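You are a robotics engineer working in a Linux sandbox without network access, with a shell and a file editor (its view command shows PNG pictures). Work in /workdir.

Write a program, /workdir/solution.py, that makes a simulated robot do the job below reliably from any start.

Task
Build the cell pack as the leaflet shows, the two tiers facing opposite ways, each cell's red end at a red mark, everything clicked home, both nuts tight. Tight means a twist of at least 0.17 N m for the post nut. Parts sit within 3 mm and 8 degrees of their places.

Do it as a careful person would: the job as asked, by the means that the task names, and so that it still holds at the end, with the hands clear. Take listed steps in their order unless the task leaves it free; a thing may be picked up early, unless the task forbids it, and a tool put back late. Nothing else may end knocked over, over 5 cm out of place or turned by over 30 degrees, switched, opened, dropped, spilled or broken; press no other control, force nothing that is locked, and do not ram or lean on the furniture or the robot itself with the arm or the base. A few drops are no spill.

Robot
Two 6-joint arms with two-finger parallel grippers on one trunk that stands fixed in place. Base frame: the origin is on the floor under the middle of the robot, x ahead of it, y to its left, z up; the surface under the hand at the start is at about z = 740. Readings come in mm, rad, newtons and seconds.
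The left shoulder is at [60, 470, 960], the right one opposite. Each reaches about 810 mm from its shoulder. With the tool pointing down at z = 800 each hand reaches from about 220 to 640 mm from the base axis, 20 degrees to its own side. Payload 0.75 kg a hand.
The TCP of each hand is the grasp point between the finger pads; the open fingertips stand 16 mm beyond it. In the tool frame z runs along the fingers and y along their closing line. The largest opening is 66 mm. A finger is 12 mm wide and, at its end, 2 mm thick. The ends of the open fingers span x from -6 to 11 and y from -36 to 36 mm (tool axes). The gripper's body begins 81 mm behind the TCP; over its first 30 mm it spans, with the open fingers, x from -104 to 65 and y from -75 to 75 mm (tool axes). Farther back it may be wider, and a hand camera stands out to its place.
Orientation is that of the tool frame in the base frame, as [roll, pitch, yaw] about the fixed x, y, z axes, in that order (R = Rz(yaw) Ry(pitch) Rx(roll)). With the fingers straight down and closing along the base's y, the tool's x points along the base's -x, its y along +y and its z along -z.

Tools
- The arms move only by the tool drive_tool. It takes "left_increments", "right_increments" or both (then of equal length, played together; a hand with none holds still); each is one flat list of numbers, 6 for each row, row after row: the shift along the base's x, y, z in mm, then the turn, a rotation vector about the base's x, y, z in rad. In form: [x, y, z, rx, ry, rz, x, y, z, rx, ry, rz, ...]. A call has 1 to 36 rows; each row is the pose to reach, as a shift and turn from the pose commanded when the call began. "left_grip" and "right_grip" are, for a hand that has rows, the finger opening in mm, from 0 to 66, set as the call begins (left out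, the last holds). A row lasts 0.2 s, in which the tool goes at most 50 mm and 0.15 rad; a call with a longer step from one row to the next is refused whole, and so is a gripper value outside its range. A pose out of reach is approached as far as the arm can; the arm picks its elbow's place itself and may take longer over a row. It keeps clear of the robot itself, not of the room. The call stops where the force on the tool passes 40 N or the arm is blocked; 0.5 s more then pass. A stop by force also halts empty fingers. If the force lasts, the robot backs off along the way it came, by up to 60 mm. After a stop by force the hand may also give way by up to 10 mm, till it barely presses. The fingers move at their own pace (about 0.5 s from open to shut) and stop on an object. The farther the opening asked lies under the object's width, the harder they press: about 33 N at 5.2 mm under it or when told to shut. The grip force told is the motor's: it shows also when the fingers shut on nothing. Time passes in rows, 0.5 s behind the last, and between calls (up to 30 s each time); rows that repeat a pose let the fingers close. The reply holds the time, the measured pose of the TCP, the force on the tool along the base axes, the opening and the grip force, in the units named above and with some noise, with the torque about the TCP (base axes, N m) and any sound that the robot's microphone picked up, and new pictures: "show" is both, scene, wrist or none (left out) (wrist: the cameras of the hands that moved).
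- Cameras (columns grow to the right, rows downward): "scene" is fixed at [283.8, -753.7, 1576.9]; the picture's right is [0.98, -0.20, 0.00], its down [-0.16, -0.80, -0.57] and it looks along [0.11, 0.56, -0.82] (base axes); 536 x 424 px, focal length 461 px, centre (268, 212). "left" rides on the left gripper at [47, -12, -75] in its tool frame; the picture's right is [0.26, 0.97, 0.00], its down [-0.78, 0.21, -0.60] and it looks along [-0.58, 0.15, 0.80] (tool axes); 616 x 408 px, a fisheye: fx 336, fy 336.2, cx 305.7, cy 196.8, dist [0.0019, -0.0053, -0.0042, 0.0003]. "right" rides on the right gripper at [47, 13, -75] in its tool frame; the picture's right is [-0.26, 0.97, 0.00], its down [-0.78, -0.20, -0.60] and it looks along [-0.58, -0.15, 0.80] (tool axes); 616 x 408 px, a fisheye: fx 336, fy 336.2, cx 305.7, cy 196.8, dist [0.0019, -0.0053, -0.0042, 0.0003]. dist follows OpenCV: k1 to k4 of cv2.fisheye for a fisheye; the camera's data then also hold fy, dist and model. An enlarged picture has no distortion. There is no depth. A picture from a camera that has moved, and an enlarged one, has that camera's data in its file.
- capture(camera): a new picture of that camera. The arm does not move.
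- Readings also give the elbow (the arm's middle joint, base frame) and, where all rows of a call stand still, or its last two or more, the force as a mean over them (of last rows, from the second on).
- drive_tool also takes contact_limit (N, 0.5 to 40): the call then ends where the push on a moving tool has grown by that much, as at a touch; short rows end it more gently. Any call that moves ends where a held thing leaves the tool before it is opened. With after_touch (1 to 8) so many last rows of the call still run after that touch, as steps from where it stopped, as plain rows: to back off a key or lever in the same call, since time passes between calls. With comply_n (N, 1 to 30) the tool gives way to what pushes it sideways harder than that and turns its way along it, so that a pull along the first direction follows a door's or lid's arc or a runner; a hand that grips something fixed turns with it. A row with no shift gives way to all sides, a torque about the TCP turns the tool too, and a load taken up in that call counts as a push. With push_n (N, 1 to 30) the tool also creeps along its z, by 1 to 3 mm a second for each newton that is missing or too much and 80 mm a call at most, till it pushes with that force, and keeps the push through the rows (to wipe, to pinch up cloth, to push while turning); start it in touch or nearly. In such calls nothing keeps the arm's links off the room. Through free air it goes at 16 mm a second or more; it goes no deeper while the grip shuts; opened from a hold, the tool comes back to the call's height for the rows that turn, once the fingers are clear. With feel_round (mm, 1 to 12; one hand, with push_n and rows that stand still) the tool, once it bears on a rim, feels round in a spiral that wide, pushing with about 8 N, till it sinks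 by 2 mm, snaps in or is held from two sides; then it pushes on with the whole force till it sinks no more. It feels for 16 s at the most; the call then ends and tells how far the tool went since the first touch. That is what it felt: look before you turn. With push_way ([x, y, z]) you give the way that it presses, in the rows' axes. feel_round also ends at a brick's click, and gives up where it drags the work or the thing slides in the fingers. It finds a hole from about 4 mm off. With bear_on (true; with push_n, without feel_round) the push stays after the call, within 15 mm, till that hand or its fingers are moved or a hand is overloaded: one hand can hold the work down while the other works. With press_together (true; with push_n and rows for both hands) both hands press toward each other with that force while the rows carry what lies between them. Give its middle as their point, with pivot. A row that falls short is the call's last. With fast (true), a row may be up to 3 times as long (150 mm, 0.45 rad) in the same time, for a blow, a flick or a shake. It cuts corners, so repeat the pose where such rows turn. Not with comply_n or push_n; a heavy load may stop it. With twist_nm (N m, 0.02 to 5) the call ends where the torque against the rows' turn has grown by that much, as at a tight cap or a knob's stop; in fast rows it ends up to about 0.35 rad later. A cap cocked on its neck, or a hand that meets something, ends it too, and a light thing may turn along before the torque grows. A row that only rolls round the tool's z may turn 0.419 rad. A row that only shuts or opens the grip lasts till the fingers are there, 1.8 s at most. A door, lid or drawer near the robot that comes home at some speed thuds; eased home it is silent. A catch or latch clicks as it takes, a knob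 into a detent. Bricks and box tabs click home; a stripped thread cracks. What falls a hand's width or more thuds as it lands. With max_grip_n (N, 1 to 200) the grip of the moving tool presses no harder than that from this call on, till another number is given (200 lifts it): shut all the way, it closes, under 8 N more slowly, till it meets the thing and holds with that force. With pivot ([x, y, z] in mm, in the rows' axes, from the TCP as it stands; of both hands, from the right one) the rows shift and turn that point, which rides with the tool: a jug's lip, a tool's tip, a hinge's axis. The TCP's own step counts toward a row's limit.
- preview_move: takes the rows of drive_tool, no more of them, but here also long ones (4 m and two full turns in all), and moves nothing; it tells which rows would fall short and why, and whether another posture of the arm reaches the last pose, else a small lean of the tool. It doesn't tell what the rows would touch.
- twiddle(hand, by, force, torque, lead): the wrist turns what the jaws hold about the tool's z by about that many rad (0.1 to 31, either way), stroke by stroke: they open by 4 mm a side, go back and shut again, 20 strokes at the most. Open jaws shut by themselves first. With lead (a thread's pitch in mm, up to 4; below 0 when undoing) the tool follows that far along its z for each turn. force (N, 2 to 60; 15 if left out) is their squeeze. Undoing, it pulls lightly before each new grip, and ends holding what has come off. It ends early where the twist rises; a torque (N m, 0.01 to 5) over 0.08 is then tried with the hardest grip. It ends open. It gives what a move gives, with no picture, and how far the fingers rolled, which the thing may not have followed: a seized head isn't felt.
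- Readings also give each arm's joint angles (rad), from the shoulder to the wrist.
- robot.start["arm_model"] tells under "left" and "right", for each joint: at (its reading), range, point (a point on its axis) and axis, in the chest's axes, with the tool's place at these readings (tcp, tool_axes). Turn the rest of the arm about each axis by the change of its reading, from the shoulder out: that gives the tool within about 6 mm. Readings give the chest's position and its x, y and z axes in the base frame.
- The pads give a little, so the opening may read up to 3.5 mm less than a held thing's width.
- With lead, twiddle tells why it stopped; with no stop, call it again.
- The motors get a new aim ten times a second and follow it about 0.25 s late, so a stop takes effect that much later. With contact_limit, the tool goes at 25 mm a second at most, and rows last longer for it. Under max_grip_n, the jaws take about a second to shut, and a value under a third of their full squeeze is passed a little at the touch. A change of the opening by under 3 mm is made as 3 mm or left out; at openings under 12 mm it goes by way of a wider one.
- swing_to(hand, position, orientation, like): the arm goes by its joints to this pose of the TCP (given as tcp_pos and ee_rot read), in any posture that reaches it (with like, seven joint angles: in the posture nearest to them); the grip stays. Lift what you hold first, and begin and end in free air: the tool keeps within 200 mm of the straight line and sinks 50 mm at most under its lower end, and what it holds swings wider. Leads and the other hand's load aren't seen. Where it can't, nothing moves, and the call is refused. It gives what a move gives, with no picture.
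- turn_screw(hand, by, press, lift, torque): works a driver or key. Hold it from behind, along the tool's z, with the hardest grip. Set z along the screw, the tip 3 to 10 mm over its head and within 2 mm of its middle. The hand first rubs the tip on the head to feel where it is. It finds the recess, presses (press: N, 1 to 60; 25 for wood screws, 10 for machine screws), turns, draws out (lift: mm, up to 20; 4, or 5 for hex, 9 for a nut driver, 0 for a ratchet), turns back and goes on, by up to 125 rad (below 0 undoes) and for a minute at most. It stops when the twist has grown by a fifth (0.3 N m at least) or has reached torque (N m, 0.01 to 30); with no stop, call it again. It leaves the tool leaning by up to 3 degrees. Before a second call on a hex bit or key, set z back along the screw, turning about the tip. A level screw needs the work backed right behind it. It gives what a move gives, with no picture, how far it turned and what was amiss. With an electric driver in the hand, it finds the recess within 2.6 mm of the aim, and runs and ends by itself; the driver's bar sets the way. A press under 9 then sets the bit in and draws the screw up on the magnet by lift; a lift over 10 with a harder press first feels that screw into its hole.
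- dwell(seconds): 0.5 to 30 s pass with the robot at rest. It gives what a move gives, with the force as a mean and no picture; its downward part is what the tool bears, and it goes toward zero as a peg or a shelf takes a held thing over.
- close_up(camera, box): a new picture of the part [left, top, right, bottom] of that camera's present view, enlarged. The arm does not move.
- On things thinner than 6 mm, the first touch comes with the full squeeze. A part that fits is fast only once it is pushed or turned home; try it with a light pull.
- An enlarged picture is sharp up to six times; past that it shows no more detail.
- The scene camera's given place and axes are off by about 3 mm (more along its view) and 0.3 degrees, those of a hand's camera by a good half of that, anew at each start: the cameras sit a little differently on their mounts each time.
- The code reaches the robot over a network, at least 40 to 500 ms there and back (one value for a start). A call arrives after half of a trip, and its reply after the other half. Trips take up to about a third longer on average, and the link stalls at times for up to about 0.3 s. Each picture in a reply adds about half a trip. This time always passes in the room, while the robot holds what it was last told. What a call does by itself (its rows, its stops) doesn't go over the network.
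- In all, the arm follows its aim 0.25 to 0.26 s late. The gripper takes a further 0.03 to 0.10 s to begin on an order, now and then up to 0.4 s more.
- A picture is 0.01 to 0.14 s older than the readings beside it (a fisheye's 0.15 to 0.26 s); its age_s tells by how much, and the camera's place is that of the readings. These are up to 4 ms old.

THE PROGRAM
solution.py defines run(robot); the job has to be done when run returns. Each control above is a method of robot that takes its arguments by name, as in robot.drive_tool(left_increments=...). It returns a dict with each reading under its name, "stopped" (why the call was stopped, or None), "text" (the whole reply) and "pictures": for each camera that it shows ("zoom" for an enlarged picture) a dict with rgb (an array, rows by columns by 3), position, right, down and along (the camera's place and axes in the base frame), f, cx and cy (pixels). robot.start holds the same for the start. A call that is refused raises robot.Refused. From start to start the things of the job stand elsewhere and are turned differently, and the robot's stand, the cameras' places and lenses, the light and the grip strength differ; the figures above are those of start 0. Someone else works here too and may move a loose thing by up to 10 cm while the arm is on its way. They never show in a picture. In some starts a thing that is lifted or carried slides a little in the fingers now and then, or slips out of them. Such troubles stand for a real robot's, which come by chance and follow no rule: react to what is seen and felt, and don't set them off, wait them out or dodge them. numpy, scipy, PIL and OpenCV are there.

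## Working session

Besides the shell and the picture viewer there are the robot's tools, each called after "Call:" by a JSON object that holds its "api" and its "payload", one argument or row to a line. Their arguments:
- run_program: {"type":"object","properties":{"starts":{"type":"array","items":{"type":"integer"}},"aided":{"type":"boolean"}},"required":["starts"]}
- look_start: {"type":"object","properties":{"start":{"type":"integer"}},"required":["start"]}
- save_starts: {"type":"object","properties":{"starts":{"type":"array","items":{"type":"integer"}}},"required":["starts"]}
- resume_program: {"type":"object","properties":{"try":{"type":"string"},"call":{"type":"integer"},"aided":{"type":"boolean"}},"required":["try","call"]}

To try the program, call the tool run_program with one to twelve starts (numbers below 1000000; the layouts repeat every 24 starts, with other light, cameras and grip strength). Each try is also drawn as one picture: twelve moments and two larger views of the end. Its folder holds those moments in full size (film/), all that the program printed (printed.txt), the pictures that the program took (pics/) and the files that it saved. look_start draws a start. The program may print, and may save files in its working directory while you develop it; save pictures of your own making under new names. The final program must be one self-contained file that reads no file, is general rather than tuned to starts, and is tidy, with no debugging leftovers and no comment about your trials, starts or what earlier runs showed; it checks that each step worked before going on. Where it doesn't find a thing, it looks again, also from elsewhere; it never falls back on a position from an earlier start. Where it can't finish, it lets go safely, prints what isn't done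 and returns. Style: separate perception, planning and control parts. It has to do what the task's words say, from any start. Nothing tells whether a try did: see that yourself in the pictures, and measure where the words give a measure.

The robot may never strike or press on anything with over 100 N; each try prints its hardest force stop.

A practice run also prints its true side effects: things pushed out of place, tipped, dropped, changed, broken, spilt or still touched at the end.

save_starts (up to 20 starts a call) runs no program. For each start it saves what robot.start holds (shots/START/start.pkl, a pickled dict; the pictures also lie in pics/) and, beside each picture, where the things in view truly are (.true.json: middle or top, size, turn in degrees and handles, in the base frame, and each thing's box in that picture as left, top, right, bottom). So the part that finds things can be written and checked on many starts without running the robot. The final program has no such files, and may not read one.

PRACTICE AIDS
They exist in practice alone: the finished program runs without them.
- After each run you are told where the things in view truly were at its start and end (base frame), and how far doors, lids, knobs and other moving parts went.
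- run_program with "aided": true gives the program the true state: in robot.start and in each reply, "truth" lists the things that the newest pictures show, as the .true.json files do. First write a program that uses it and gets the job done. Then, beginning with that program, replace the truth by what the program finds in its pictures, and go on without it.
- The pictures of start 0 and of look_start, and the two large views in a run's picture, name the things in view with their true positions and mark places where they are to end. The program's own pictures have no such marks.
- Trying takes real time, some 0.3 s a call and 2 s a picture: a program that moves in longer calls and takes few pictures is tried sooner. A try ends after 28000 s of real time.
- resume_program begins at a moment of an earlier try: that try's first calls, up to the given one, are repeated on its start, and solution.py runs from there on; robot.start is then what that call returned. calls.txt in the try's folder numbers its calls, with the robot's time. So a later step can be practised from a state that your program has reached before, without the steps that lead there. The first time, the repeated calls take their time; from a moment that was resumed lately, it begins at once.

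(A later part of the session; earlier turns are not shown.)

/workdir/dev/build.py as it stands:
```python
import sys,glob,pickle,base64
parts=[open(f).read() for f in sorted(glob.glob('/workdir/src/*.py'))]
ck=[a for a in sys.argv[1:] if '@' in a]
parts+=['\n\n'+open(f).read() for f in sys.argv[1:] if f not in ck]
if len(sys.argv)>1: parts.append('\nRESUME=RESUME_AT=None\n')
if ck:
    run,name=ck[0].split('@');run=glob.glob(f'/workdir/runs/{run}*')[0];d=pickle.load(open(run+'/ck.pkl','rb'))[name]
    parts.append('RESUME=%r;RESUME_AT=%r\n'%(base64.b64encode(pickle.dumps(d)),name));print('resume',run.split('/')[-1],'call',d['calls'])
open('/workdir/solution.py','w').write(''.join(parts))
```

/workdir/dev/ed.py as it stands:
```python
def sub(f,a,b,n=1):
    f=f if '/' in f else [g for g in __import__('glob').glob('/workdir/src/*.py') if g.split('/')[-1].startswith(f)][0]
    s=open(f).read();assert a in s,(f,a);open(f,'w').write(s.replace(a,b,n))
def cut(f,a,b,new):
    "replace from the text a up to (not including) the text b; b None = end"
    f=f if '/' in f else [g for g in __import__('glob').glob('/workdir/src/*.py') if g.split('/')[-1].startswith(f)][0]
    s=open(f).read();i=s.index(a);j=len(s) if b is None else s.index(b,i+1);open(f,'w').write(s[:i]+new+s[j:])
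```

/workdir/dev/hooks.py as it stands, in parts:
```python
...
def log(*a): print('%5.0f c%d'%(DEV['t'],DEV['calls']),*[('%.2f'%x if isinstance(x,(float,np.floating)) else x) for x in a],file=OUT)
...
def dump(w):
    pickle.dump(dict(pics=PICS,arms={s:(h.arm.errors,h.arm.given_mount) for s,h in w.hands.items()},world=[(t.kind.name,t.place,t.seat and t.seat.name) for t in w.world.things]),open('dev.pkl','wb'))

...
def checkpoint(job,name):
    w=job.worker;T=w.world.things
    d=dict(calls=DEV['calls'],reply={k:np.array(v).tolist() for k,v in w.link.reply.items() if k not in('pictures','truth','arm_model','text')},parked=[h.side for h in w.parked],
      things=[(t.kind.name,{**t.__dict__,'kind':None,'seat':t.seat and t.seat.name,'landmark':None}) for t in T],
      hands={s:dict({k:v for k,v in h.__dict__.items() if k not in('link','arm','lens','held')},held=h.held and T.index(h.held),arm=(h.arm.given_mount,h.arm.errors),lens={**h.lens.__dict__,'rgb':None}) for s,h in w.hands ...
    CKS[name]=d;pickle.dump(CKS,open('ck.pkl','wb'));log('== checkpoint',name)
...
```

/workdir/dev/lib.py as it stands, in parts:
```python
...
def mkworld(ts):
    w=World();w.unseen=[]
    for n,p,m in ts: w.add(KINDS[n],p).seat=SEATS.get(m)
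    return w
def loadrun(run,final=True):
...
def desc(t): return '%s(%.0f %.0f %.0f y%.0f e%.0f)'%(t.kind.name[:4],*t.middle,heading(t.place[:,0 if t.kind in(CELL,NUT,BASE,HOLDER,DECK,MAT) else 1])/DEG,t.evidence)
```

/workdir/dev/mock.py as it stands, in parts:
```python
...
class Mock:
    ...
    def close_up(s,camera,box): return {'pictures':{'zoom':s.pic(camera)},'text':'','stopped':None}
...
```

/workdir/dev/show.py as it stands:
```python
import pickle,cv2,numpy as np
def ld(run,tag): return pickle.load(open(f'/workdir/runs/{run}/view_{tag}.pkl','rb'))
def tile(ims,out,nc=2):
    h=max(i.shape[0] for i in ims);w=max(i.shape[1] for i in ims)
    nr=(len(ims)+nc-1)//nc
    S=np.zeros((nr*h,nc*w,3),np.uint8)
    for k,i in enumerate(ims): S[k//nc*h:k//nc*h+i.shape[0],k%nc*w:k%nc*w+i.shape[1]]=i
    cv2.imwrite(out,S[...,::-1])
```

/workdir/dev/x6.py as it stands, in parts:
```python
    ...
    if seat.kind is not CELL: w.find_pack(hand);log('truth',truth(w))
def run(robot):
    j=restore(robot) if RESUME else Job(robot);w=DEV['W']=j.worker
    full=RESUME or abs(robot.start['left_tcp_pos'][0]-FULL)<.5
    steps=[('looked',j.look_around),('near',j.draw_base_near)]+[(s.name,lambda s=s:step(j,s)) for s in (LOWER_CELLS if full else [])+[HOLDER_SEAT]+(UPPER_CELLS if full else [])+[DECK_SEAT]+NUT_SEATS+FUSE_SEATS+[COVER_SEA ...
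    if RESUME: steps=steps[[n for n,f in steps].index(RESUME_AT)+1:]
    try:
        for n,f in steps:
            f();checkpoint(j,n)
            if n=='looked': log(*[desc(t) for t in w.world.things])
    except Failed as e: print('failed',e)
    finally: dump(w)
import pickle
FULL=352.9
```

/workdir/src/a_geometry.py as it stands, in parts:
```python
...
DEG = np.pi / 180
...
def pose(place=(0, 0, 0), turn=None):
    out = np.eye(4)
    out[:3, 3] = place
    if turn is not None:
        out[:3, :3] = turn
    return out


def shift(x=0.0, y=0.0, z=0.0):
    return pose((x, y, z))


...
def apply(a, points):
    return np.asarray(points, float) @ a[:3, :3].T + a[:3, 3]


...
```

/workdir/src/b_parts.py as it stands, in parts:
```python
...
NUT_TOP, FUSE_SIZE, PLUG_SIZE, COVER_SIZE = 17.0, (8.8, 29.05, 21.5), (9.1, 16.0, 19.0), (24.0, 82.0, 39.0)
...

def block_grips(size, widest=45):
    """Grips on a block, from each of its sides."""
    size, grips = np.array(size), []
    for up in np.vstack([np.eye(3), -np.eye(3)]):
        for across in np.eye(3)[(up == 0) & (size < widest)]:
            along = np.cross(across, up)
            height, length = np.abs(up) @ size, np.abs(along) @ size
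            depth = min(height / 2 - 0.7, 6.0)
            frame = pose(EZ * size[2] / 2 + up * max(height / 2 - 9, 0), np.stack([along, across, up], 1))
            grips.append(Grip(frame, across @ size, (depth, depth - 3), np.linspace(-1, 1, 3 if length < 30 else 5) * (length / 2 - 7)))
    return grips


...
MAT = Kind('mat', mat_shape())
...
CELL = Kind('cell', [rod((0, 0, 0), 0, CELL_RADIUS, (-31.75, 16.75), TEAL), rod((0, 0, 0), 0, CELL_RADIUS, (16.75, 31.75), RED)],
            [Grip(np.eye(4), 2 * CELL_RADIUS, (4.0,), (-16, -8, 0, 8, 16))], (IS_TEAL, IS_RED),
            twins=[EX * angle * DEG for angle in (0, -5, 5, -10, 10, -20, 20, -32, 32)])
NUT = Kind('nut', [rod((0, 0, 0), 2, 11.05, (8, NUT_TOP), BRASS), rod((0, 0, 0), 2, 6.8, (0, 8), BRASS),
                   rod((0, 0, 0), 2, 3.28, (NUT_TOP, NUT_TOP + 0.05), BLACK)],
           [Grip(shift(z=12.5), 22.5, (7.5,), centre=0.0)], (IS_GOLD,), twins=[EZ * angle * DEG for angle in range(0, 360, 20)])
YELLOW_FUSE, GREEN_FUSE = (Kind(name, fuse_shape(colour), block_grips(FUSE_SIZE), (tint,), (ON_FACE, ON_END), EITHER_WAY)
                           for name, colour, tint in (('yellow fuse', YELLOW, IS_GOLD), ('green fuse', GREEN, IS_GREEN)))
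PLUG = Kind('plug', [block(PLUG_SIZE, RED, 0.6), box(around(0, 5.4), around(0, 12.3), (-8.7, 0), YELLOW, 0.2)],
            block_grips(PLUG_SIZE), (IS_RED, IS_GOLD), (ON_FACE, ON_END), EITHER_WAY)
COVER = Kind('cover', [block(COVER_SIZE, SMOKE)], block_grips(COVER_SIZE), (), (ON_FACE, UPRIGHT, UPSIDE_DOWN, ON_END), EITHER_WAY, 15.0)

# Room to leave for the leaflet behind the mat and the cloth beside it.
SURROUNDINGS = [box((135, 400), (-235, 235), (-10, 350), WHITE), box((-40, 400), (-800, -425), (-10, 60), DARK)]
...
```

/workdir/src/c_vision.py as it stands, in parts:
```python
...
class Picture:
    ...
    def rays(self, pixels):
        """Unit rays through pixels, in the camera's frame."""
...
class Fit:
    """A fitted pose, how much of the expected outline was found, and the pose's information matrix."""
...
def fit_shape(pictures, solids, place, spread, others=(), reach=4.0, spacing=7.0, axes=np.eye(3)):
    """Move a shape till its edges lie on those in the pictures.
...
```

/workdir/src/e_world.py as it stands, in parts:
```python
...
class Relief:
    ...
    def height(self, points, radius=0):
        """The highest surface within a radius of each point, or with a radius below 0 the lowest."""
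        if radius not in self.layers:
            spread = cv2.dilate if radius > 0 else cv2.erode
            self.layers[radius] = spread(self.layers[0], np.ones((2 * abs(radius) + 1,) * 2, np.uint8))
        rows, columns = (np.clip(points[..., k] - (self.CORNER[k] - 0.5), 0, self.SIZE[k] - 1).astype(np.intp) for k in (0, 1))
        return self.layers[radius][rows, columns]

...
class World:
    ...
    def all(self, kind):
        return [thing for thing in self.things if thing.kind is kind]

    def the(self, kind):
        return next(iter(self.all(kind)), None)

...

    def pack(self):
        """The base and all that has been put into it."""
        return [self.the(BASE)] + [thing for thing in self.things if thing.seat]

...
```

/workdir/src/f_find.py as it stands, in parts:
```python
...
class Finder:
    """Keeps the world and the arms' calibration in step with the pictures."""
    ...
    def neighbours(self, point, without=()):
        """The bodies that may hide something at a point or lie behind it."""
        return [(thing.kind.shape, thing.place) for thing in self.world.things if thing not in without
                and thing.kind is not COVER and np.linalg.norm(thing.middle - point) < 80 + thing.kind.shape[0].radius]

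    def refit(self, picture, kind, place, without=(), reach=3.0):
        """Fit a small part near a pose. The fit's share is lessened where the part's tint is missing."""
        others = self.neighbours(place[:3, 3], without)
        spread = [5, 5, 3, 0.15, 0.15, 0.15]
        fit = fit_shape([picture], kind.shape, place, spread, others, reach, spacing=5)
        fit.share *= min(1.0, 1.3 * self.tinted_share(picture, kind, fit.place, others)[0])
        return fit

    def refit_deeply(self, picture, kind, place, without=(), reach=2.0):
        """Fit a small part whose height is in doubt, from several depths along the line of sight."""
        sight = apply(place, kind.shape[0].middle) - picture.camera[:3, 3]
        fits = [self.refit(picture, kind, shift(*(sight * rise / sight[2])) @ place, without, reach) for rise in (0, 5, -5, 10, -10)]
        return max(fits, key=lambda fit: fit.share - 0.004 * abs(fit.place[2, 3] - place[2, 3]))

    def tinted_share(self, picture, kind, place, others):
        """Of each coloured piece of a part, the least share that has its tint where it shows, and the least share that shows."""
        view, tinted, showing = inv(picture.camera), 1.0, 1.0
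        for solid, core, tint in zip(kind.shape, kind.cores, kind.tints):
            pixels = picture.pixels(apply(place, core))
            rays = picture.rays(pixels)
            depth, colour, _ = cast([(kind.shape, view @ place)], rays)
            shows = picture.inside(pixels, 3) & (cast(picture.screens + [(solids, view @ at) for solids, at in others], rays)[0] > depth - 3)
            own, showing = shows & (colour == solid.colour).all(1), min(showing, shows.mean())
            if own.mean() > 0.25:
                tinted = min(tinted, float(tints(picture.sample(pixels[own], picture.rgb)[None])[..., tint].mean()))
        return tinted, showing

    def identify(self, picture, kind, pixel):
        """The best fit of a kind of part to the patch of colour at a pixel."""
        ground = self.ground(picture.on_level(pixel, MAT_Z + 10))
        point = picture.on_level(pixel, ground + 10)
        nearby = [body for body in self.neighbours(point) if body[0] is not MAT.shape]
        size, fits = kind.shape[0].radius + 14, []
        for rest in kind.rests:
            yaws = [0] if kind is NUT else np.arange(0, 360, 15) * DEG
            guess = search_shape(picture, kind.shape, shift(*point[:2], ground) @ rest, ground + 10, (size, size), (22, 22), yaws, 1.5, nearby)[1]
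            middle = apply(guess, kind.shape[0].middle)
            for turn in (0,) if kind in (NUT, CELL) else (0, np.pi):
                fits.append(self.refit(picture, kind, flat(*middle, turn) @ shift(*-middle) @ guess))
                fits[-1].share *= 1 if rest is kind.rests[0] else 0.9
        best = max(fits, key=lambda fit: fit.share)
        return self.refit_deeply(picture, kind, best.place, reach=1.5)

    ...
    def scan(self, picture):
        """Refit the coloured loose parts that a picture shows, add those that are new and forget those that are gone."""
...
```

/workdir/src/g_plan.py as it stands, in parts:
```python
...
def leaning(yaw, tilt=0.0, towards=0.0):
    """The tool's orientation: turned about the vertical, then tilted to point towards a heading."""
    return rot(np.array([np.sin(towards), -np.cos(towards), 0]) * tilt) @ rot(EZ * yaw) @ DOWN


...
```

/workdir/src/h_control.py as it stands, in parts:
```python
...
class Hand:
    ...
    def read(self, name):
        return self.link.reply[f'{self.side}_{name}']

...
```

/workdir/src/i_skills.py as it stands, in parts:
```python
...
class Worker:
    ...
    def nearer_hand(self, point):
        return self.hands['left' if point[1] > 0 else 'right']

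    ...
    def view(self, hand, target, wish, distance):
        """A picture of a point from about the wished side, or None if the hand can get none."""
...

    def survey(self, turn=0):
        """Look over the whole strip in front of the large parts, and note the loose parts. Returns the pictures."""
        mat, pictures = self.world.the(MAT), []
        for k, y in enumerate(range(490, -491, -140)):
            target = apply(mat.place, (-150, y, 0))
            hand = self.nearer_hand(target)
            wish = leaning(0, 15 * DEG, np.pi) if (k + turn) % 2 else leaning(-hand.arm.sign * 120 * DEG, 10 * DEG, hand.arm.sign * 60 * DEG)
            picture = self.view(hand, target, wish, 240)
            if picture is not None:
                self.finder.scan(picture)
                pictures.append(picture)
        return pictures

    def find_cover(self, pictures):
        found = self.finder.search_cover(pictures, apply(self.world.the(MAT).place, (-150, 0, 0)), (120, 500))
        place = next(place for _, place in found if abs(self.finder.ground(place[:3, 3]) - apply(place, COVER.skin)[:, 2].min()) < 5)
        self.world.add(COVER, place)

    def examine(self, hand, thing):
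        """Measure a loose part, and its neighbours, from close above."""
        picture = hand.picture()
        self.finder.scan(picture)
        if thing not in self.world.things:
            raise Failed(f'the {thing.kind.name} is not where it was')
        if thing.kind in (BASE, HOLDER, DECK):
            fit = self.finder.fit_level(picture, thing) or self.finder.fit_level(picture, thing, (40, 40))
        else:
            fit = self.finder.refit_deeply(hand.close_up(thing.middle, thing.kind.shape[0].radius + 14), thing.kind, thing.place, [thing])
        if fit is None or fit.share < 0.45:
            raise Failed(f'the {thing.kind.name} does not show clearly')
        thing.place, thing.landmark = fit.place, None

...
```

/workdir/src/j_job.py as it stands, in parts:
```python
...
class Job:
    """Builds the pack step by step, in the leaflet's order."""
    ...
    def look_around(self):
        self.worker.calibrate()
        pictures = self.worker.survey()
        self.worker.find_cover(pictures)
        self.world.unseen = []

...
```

View /workdir/v/a.png

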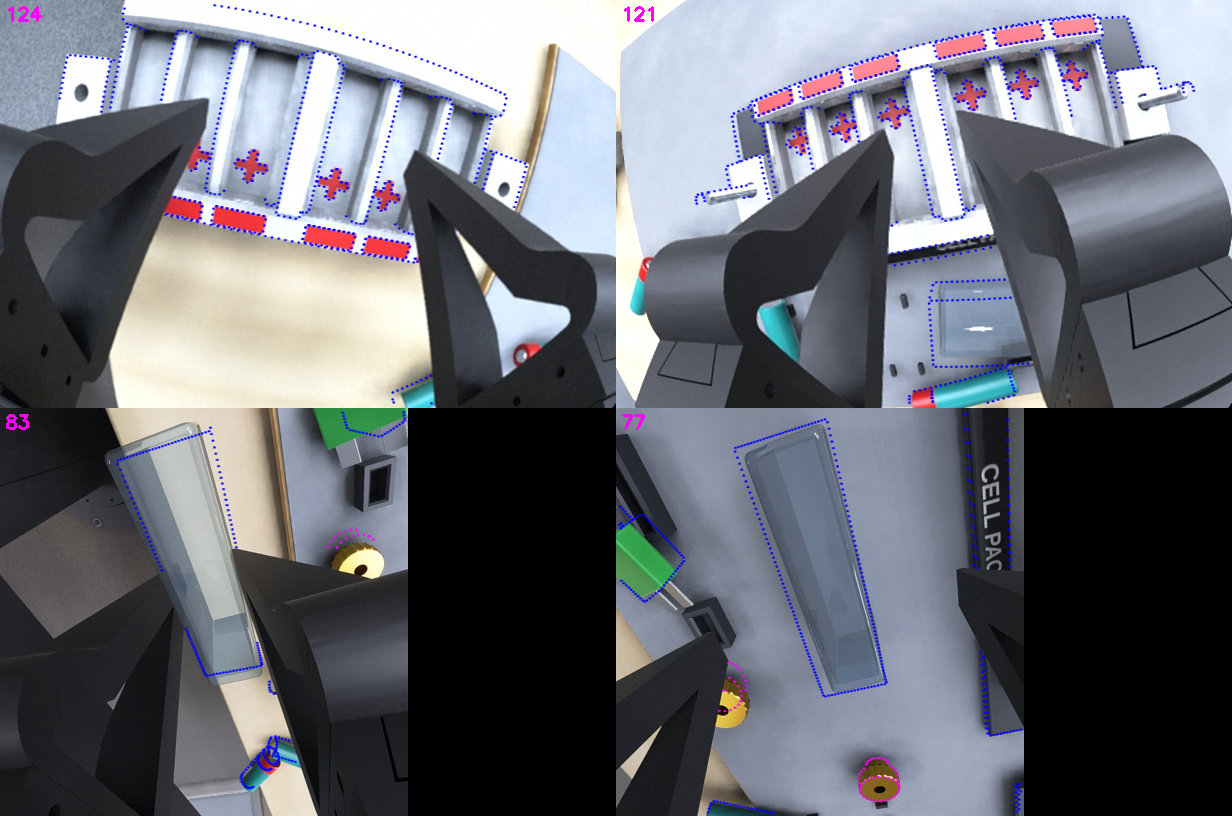

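```bash
cd /workdir; cat > dev/t8.py <<'EOF'
exec(open('/workdir/dev/lib.py').read())
A,pics,W0=loadrun('018_start5',False)
ims=[p.rgb for p in pics if p.number in(77,)];print(ims[0].shape)
for run,ns in(('018_start5',(63,)),):
    ims+=[p.rgb for p in pics if p.number in ns]
tile([cv2.resize(i,(640,640),interpolation=cv2.INTER_CUBIC) for i in ims],'v/a.png',2)
for run in('017_start0','017_start16','018_start0'):
    A,pics,W0=loadrun(run,False)
    for k,p in enumerate(pics[:-1]):
        if p.dist is None and pics[k-1].number==p.number-1:
            W=mkworld(p.world);F=Finder(W,[]);c=p.camera[:3,3]+p.camera[:3,:3]@p.rays([p.width/2,p.height/2])*130
            t=min(W.things[4:],key=lambda t:np.linalg.norm(t.middle-c));o=[]
            sight=t.middle-p.camera[:3,3]
            for rise in(-6,0,6):
                f=Fit(shift(*(sight*rise/sight[2]))@t.place)
                for r in(4,2): f=fit_shape([p],t.kind.shape,f.place,[10,10,10,.15,.15,.15],F.neighbours(t.middle,[t]),r,5)
                o.append('%.1f(%.2f)'%(apply(f.place,t.kind.shape[0].middle)[2],f.share))
            print(run,p.number,desc(t),*o)
EOF
python3 dev/t8.py
```

```text
(616, 616, 3)
017_start0 60 cell(444 86 757 y105 e0) 757.6(0.89) 757.6(0.89) 757.6(0.89)
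017_start16 60 cell(444 95 757 y-180 e0) 758.2(0.92) 758.4(0.89) 758.3(0.89)
017_start16 74 cell(428 20 758 y0 e0) 758.2(0.98) 758.2(0.98) 758.2(0.98)
017_start16 87 cell(428 58 757 y0 e0) 757.9(0.93) 757.9(0.93) 757.9(0.93)
017_start16 124 cell(492 232 759 y48 e0) 760.3(0.96) 760.3(0.96) 760.3(0.96)
017_start16 166 cell(344 313 750 y-0 e0) 750.4(0.95) 750.3(0.93) 750.4(0.95)
018_start0 64 cell(444 88 753 y106 e0) 757.8(0.87) 757.8(0.88) 757.7(0.90)
018_start0 77 plug(441 18 761 y-64 e0) 758.9(0.95) 758.9(0.95) 758.9(0.95)
```

View /workdir/v/a.png

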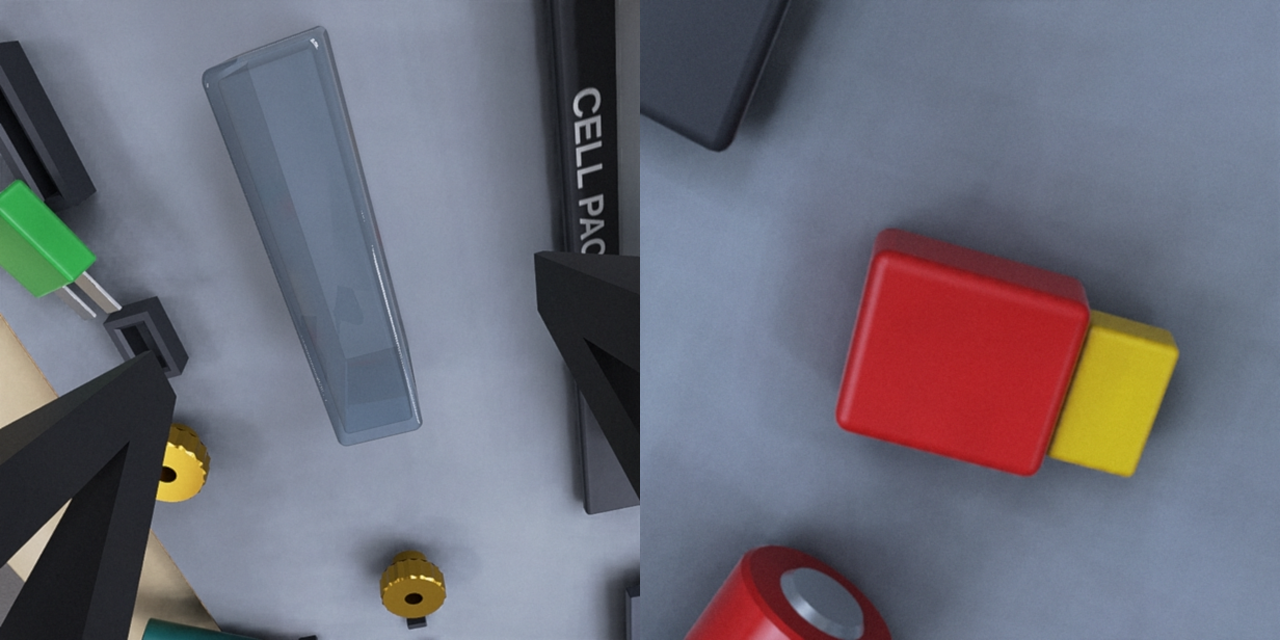

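```bash
cd /workdir; sed -n '/^def bundle/,$p' dev/fitmodel.py; python3 - <<'EOF'
exec(open('dev/ed.py').read())
cut('f',"    def refit(self","    def tinted_share(",'''    def refit(self, picture, kind, place, without=(), reach=3.0, height_doubt=1.0):
        """Fit a small part near a pose. The fit's share is lessened where the part's tint is missing."""
        others = self.neighbours(place[:3, 3], without)
        fit = fit_shape([picture], kind.shape, place, [5, 5, height_doubt, 0.15, 0.15, 0.15], others, reach, spacing=5)
        fit.share *= min(1.0, 1.3 * self.tinted_share(picture, kind, fit.place, others)[0])
        return fit

    def measure(self, picture, thing):
        """Fit a small part in an enlarged picture, which also tells its height."""
        sight, best = thing.middle - picture.camera[:3, 3], Fit(thing.place)
        for rise in (0, 8, -8):
            fit = Fit(shift(*(sight * rise / sight[2])) @ thing.place)
            for reach in (4, 1.5):
                fit = self.refit(picture, thing.kind, fit.place, [thing], reach, 10)
            best = max(best, fit, key=lambda one: one.share)
            if best.share > 0.75:
                break
        return best

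''')
sub('f',"return self.refit_deeply(picture, kind, best.place, reach=1.5)","return self.refit(picture, kind, best.place, reach=1.5)")
sub('i',"self.finder.refit_deeply(hand.close_up(thing.middle, thing.kind.shape[0].radius + 14), thing.kind, thing.place, [thing])","self.finder.measure(hand.close_up(thing.middle, thing.kind.shape[0].radius + 14), thing)")
sub('b','''def block_grips(size, widest=45):
    """Grips on a block, from each of its sides."""''','''def block_grips(size, axes):
    """Grips on a block from each of its sides, closing along some of its axes."""''')
sub('b',"for across in np.eye(3)[(up == 0) & (size < widest)]:","for across in (np.eye(3)[axis] for axis in axes if not up[axis]):")
sub('b',"block_grips(FUSE_SIZE)","block_grips(FUSE_SIZE, (0, 1))");sub('b',"block_grips(PLUG_SIZE)","block_grips(PLUG_SIZE, (0, 1))");sub('b',"block_grips(COVER_SIZE)","block_grips(COVER_SIZE, (0, 2))")
sub('b',"# Room to leave for","STOCK = {CELL: 12, NUT: 2, YELLOW_FUSE: 1, GREEN_FUSE: 1, PLUG: 1}\n\n# Room to leave for")
cut('i',"    def survey(","    def find_cover(",'''    def survey(self, round_number):
        """Look over the whole strip in front of the large parts, from other sides in each round, and note the loose parts."""
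        mat, pictures = self.world.the(MAT), []
        spots = [(-150, y, 0) for y in range(490, -491, -140)] if round_number % 2 == 0 else \\
            [(-130 - 50 * (k % 2), y, 0) for k, y in enumerate(range(-420, 421, 120))]
        for k, spot in enumerate(spots):
            target = apply(mat.place, spot)
            hand = self.nearer_hand(target)
            sign = hand.arm.sign
            wishes = (leaning(-sign * 120 * DEG, 10 * DEG, sign * 60 * DEG), leaning(0, 15 * DEG, np.pi), leaning(sign * 60 * DEG, 15 * DEG, -sign * 120 * DEG))
            picture = self.view(hand, target, wishes[(k % 2 + round_number) % 3], 240)
            if picture is not None:
                self.finder.scan(picture)
                pictures.append(picture)
        return pictures

''')
sub('e','''    def pack(self):''','''    def complete(self):
        return all(len(self.all(kind)) >= count for kind, count in STOCK.items())

    def pack(self):''')
sub('j',"""        pictures = self.worker.survey()
""","""        pictures = self.worker.survey(0)
        if not self.world.complete():
            pictures += self.worker.survey(1)
""")
open('dev/x7.py','w').write('''def run(robot):
    j=Job(robot);w=DEV['W']=j.worker
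    try:
        j.look_around();log(*[desc(t) for t in w.world.things]);checkpoint(j,'looked')
        for kind in (COVER,PLUG,GREEN_FUSE,NUT):
            t=w.world.the(kind)
            if t is None: continue
            h=w.nearer_hand(t.middle)
            for yaw,tl,tw in ((0,20,180),(90,10,90),(-90,10,-90),(-150,15,-30),(0,20,0)):
                if w.view(h,t.middle,leaning(h.arm.sign*yaw*DEG,tl*DEG,h.arm.sign*tw*DEG),140) is not None:
                    p=h.close_up(t.middle,kind.shape[0].radius+18);PICS[-1]['of']=kind.name
    except Failed as e: print('failed',e)
    finally: dump(w)
''')
EOF
python3 dev/build.py dev/hooks.py dev/x7.py; python3 dev/mock.py
```

```text
def bundle(build,par,free,views,iters=6,reach0=2.5,sig=1.0,pp=(.1,.1,.1,1e3,1e3,1e3)):
    """views: list of [pic, place, kind, others]; optimises params and places"""
    par=dict(par);par0=dict(par)
    for it in range(iters):
        kinds={v[2] for v in views}
        M={k:build(par,k) for k in kinds}
        D={}
        for k in kinds:
            E=np.concatenate([s.edges[:,:2] for s in M[k]])
            dd=[]
            for f in free:
                q=dict(par);q[f]+=0.01;M2=build(q,k);d=[]
                for s,s2 in zip(M[k],M2):
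                    e=s.edges[:,:2].reshape(-1,3)
                    j=np.linalg.norm(e[:,None]-s2.points[None],axis=2).argmin(1)
                    d.append(((s2.points[j]-e)/0.01).reshape(-1,2,3))
                dd.append(np.concatenate(d))
            D[k]=(E,np.array(dd))
        N=len(free)+6*len(views);H=np.zeros((N,N));g=np.zeros(N);stats=[]
        for i,(pic,place,k,others) in enumerate(views):
            v=inv(pic.camera)
            pts,n,ch=visible_edges(pic,M[k],v@place,[(s,v@p) for s,p in others],5)
            W=apply(place,pts);px=pic.pixels(W)
            sc=pic.focal[0]/np.median(np.linalg.norm(apply(v,W),axis=1))
            lim=max(2.5,reach0*sc*0.65**it)
            off,cl,tint=match_edges(pic,px,n,ch,lim)
            rate=np.stack([((pic.pixels(W+0.01*e)-px)*n).sum(1) for e in np.eye(3)],1)/0.01
            E,dd=D[k];a=E[:,0];b=E[:,1]-a
            t=np.clip(((pts[:,None]-a)*b).sum(2)/(b*b).sum(1),0,1)
            j=np.linalg.norm(a+t[...,None]*b-pts[:,None],axis=2).argmin(1);t=t[np.arange(len(j)),j]
            dp=(dd[:,j,0]*(1-t)[:,None]+dd[:,j,1]*t[:,None])@place[:3,:3].T
            J=np.zeros((len(pts),N));J[:,:len(free)]=(dp*rate).sum(2).T
            J[:,len(free)+6*i:len(free)+6*i+6]=np.hstack([rate,np.cross(W-place[:3,3],rate)])
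            w=cl/(1+(off/max(1,lim/2))**2)**2
            H+=J.T@(J*w[:,None]);g+=J.T@(w*off);stats.append(np.mean((abs(off)<1.5)&(cl>0)))
        H[np.arange(N),np.arange(N)]+=np.r_[np.ones(len(free))/sig**2,np.tile(pp,len(views))]
        x=np.linalg.solve(H,g)
        for f,d in zip(free,x): par[f]+=d
        for i,v in enumerate(views): v[1]=nudge(v[1],x[len(free)+6*i:len(free)+6*i+6])
    print('inliers',np.array(stats))
    sd=np.sqrt(np.diag(np.linalg.inv(H)))
    print({f:(round(float(par[f]),2),round(float(s),2)) for f,s in zip(free,sd)})
    return par
failed the fuse deck is not to be seen
mock ok 13 27.299999999999997
```

Call:
{"api": "run_program", "payload": {
  "starts": [5,2,13,9]
}}

```text
start 5: the program ran to its end; ended at 338 s after 149 calls; force stops 0; side effects: none; picture: runs/019_start5/film.png
truly, at the start (base frame, mm): pack base middle [528.0, -57.0, 782.0], turned -89.0 degrees; upper cell holder middle [526.0, 213.0, 761.0], turned 91.0 degrees; fuse deck middle [536.0, -327.0, 767.0], turned -89.0 degrees; lithium cell middle [378.0, 115.0, 759.0], turned -89.0 degrees; lithium cell middle [452.0, 124.0, 759.0], turned 172.0 degrees; lithium cell middle [377.0, 191.0, 759.0], turned 91.0 degrees; lithium cell middle [376.0, 229.0, 759.0], turned -89.0 degrees; lithium cell middle [389.0, 398.0, 749.0], turned 90.0 degrees; lithium cell middle [375.0, 305.0, 759.0], turned 91.0 degrees; lithium cell middle [326.0, -215.0, 759.0], turned -123.0 degrees; lithium cell middle [385.0, -272.0, 759.0], turned -89.0 degrees; lithium cell middle [309.0, -331.0, 755.0], turned -119.0 degrees; lithium cell middle [261.0, -362.0, 749.0], turned -35.0 degrees; lithium cell middle [387.0, -386.0, 759.0], turned 91.0 degrees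; lithium cell middle [459.0, -416.0, 759.0], turned 157.0 degrees; post nut middle [352.0, -112.0, 758.0], turned -77.0 degrees
truly, at the end (base frame, mm): pack base middle [528.0, -57.0, 782.0], turned -89.0 degrees; upper cell holder middle [526.0, 213.0, 761.0], turned 91.0 degrees; fuse deck middle [536.0, -327.0, 767.0], turned -89.0 degrees; lithium cell middle [378.0, 115.0, 759.0], turned -89.0 degrees; lithium cell middle [452.0, 124.0, 759.0], turned 172.0 degrees; lithium cell middle [377.0, 191.0, 759.0], turned 91.0 degrees; lithium cell middle [376.0, 229.0, 759.0], turned -89.0 degrees; lithium cell middle [389.0, 398.0, 749.0], turned 90.0 degrees; lithium cell middle [375.0, 305.0, 759.0], turned 91.0 degrees; lithium cell middle [326.0, -215.0, 759.0], turned -123.0 degrees; lithium cell middle [385.0, -272.0, 759.0], turned -89.0 degrees; lithium cell middle [309.0, -331.0, 755.0], turned -119.0 degrees; lithium cell middle [261.0, -362.0, 749.0], turned -35.0 degrees; lithium cell middle [387.0, -386.0, 759.0], turned 91.0 degrees; lithium cell middle [459.0, -416.0, 759.0], turned 157.0 degrees; post nut middle [352.0, -112.0, 758.0], turned -77.0 degrees

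start 2: the program ran to its end; ended at 325 s after 142 calls; force stops 0; side effects: none; picture: runs/019_start2/film.png
truly, at the start (base frame, mm): pack base middle [526.0, -103.0, 782.0], turned -89.0 degrees; upper cell holder middle [523.0, 167.0, 761.0], turned 91.0 degrees; fuse deck middle [534.0, -373.0, 767.0], turned -89.0 degrees; lithium cell middle [425.0, 45.0, 759.0], turned -16.0 degrees; lithium cell middle [281.0, 53.0, 749.0], turned -7.0 degrees; lithium cell middle [256.0, 145.0, 749.0], turned 170.0 degrees; lithium cell middle [373.0, 184.0, 759.0], turned -89.0 degrees; lithium cell middle [372.0, 222.0, 759.0], turned 91.0 degrees; lithium cell middle [328.0, 279.0, 759.0], turned 144.0 degrees; lithium cell middle [382.0, -280.0, 759.0], turned 91.0 degrees; lithium cell middle [270.0, -315.0, 749.0], turned -165.0 degrees; lithium cell middle [389.0, -318.0, 759.0], turned -89.0 degrees; lithium cell middle [291.0, -352.0, 749.0], turned -55.0 degrees; lithium cell middle [385.0, -432.0, 759.0], turned 91.0 degrees; lithium cell middle [363.0, -500.0, 759.0], turned -77.0 degrees; post nut middle [420.0, -180.0, 758.0], turned -148.0 degrees
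truly, at the end (base frame, mm): pack base middle [526.0, -103.0, 782.0], turned -89.0 degrees; upper cell holder middle [523.0, 167.0, 761.0], turned 91.0 degrees; fuse deck middle [534.0, -373.0, 767.0], turned -89.0 degrees; lithium cell middle [425.0, 45.0, 759.0], turned -16.0 degrees; lithium cell middle [281.0, 53.0, 749.0], turned -7.0 degrees; lithium cell middle [256.0, 145.0, 749.0], turned 170.0 degrees; lithium cell middle [373.0, 184.0, 759.0], turned -89.0 degrees; lithium cell middle [372.0, 222.0, 759.0], turned 91.0 degrees; lithium cell middle [328.0, 279.0, 759.0], turned 144.0 degrees; lithium cell middle [382.0, -280.0, 759.0], turned 91.0 degrees; lithium cell middle [270.0, -315.0, 749.0], turned -165.0 degrees; lithium cell middle [389.0, -318.0, 759.0], turned -89.0 degrees; lithium cell middle [291.0, -352.0, 749.0], turned -55.0 degrees; lithium cell middle [385.0, -432.0, 759.0], turned 91.0 degrees; lithium cell middle [363.0, -500.0, 759.0], turned -77.0 degrees; post nut middle [366.0, -205.0, 758.0], turned -142.0 degrees

start 13: the program ran to its end; ended at 278 s after 124 calls; force stops 0; side effects: none; picture: runs/019_start13/film.png
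truly, at the start (base frame, mm): pack base middle [576.0, -111.0, 782.0], turned -90.0 degrees; upper cell holder middle [578.0, 159.0, 761.0], turned 90.0 degrees; fuse deck middle [580.0, -381.0, 767.0], turned -90.0 degrees; lithium cell middle [333.0, 74.0, 749.0], turned -15.0 degrees; lithium cell middle [445.0, 65.0, 760.0], turned -103.0 degrees; lithium cell middle [428.0, 139.0, 759.0], turned 90.0 degrees; lithium cell middle [402.0, 177.0, 759.0], turned -89.0 degrees; lithium cell middle [428.0, 215.0, 759.0], turned 90.0 degrees; lithium cell middle [384.0, 397.0, 749.0], turned 117.0 degrees; lithium cell middle [430.0, -287.0, 759.0], turned 90.0 degrees; lithium cell middle [447.0, -325.0, 759.0], turned -86.0 degrees; lithium cell middle [430.0, -363.0, 759.0], turned -90.0 degrees; lithium cell middle [335.0, -356.0, 749.0], turned 3.0 degrees; lithium cell middle [329.0, -448.0, 749.0], turned -60.0 degrees; lithium cell middle [490.0, -431.0, 759.0], turned 6.0 degrees; post nut middle [335.0, -193.0, 748.0], turned 132.0 degrees
truly, at the end (base frame, mm): pack base middle [576.0, -111.0, 782.0], turned -90.0 degrees; upper cell holder middle [578.0, 159.0, 761.0], turned 90.0 degrees; fuse deck middle [580.0, -381.0, 767.0], turned -90.0 degrees; lithium cell middle [333.0, 74.0, 749.0], turned -15.0 degrees; lithium cell middle [445.0, 65.0, 760.0], turned -103.0 degrees; lithium cell middle [428.0, 139.0, 759.0], turned 90.0 degrees; lithium cell middle [402.0, 177.0, 759.0], turned -89.0 degrees; lithium cell middle [428.0, 215.0, 759.0], turned 90.0 degrees; lithium cell middle [384.0, 397.0, 749.0], turned 117.0 degrees; lithium cell middle [430.0, -287.0, 759.0], turned 90.0 degrees; lithium cell middle [447.0, -325.0, 759.0], turned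 -86.0 degrees; lithium cell middle [430.0, -363.0, 759.0], turned -90.0 degrees; lithium cell middle [335.0, -356.0, 749.0], turned 3.0 degrees; lithium cell middle [329.0, -448.0, 749.0], turned -60.0 degrees; lithium cell middle [490.0, -431.0, 759.0], turned 6.0 degrees; post nut middle [335.0, -193.0, 748.0], turned 132.0 degrees

start 9: the program ran to its end; ended at 318 s after 126 calls; force stops 0; side effects: none; picture: runs/019_start9/film.png
truly, at the start (base frame, mm): pack base middle [528.0, -42.0, 782.0], turned -89.0 degrees; upper cell holder middle [526.0, 228.0, 761.0], turned 91.0 degrees; fuse deck middle [535.0, -312.0, 767.0], turned -89.0 degrees; lithium cell middle [381.0, 95.0, 759.0], turned -132.0 degrees; lithium cell middle [377.0, 169.0, 759.0], turned -89.0 degrees; lithium cell middle [262.0, 222.0, 749.0], turned 132.0 degrees; lithium cell middle [316.0, 274.0, 759.0], turned -57.0 degrees; lithium cell middle [319.0, 414.0, 749.0], turned -89.0 degrees; lithium cell middle [408.0, 303.0, 759.0], turned 91.0 degrees; lithium cell middle [384.0, -219.0, 759.0], turned 91.0 degrees; lithium cell middle [384.0, -257.0, 759.0], turned -89.0 degrees; lithium cell middle [385.0, -295.0, 759.0], turned -89.0 degrees; lithium cell middle [386.0, -333.0, 759.0], turned -89.0 degrees; lithium cell middle [386.0, -371.0, 759.0], turned 91.0 degrees; lithium cell middle [449.0, -440.0, 759.0], turned 162.0 degrees; post nut middle [409.0, -63.0, 758.0], turned -30.0 degrees
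truly, at the end (base frame, mm): pack base middle [528.0, -42.0, 782.0], turned -89.0 degrees; upper cell holder middle [526.0, 228.0, 761.0], turned 91.0 degrees; fuse deck middle [535.0, -312.0, 767.0], turned -89.0 degrees; lithium cell middle [381.0, 95.0, 759.0], turned -132.0 degrees; lithium cell middle [377.0, 169.0, 759.0], turned -89.0 degrees; lithium cell middle [262.0, 222.0, 749.0], turned 132.0 degrees; lithium cell middle [316.0, 274.0, 759.0], turned -57.0 degrees; lithium cell middle [319.0, 414.0, 749.0], turned -89.0 degrees; lithium cell middle [408.0, 303.0, 759.0], turned 91.0 degrees; lithium cell middle [384.0, -219.0, 759.0], turned 91.0 degrees; lithium cell middle [384.0, -257.0, 759.0], turned -89.0 degrees; lithium cell middle [385.0, -295.0, 759.0], turned -89.0 degrees; lithium cell middle [386.0, -333.0, 759.0], turned -89.0 degrees; lithium cell middle [386.0, -371.0, 759.0], turned 91.0 degrees; lithium cell middle [449.0, -440.0, 759.0], turned 162.0 degrees; post nut middle [409.0, -63.0, 758.0], turned -30.0 degrees
```

```bash
cd /workdir; ls; ls src dev runs; wc src/*.py
```

```text
dev
pics
runs
shots
solution.py
src
start0
v
dev:
G.pkl
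base0.py
build.py
c1.py
c1_009_start0.pkl
c1_009_start5.pkl
c2.py
c3.py
cams0.pkl
e1.py
ed.py
f1.py
f2.py
f3.py
fitmodel.py
hooks.py
j1.pkl
j1.py
kin.py
lib.py
m0.py
m1.py
m2.py
m3.py
m4.py
m5.py
m6.py
mock.py
pl1.pkl
pl2.pkl
plot.py
show.py
t0.py
t1.py
t2.py
t3.py
t4.py
t5.py
t6.py
t7.py
t8.py
v.py
x1.py
x2.py
x3.py
x4.py
x5.py
x6.py
x7.py
xlib.py

runs:
003_start0
004_start0
005_start0
006_start0
007_start0
008_start0
009_start0
009_start5
010_start0
011_start0
011_start16
012_start0
012_start16
013_start0
014_start7
015_start7
016_start13
016_start16
017_start0
017_start16
018_start0
018_start16
018_start5
019_start13
019_start2
019_start5
019_start9

src:
a_geometry.py
b_parts.py
c_vision.py
d_arm.py
e_world.py
f_find.py
g_plan.py
h_control.py
i_skills.py
j_job.py
  152   640  5127 src/a_geometry.py
  171  1429  9939 src/b_parts.py
  290  1938 16156 src/c_vision.py
  186  1318  9928 src/d_arm.py
   95   529  4478 src/e_world.py
  240  1597 14402 src/f_find.py
  227  1524 12414 src/g_plan.py
  194  1079  9590 src/h_control.py
  253  1406 12939 src/i_skills.py
   92   394  4091 src/j_job.py
 1900 11854 99064 total
```

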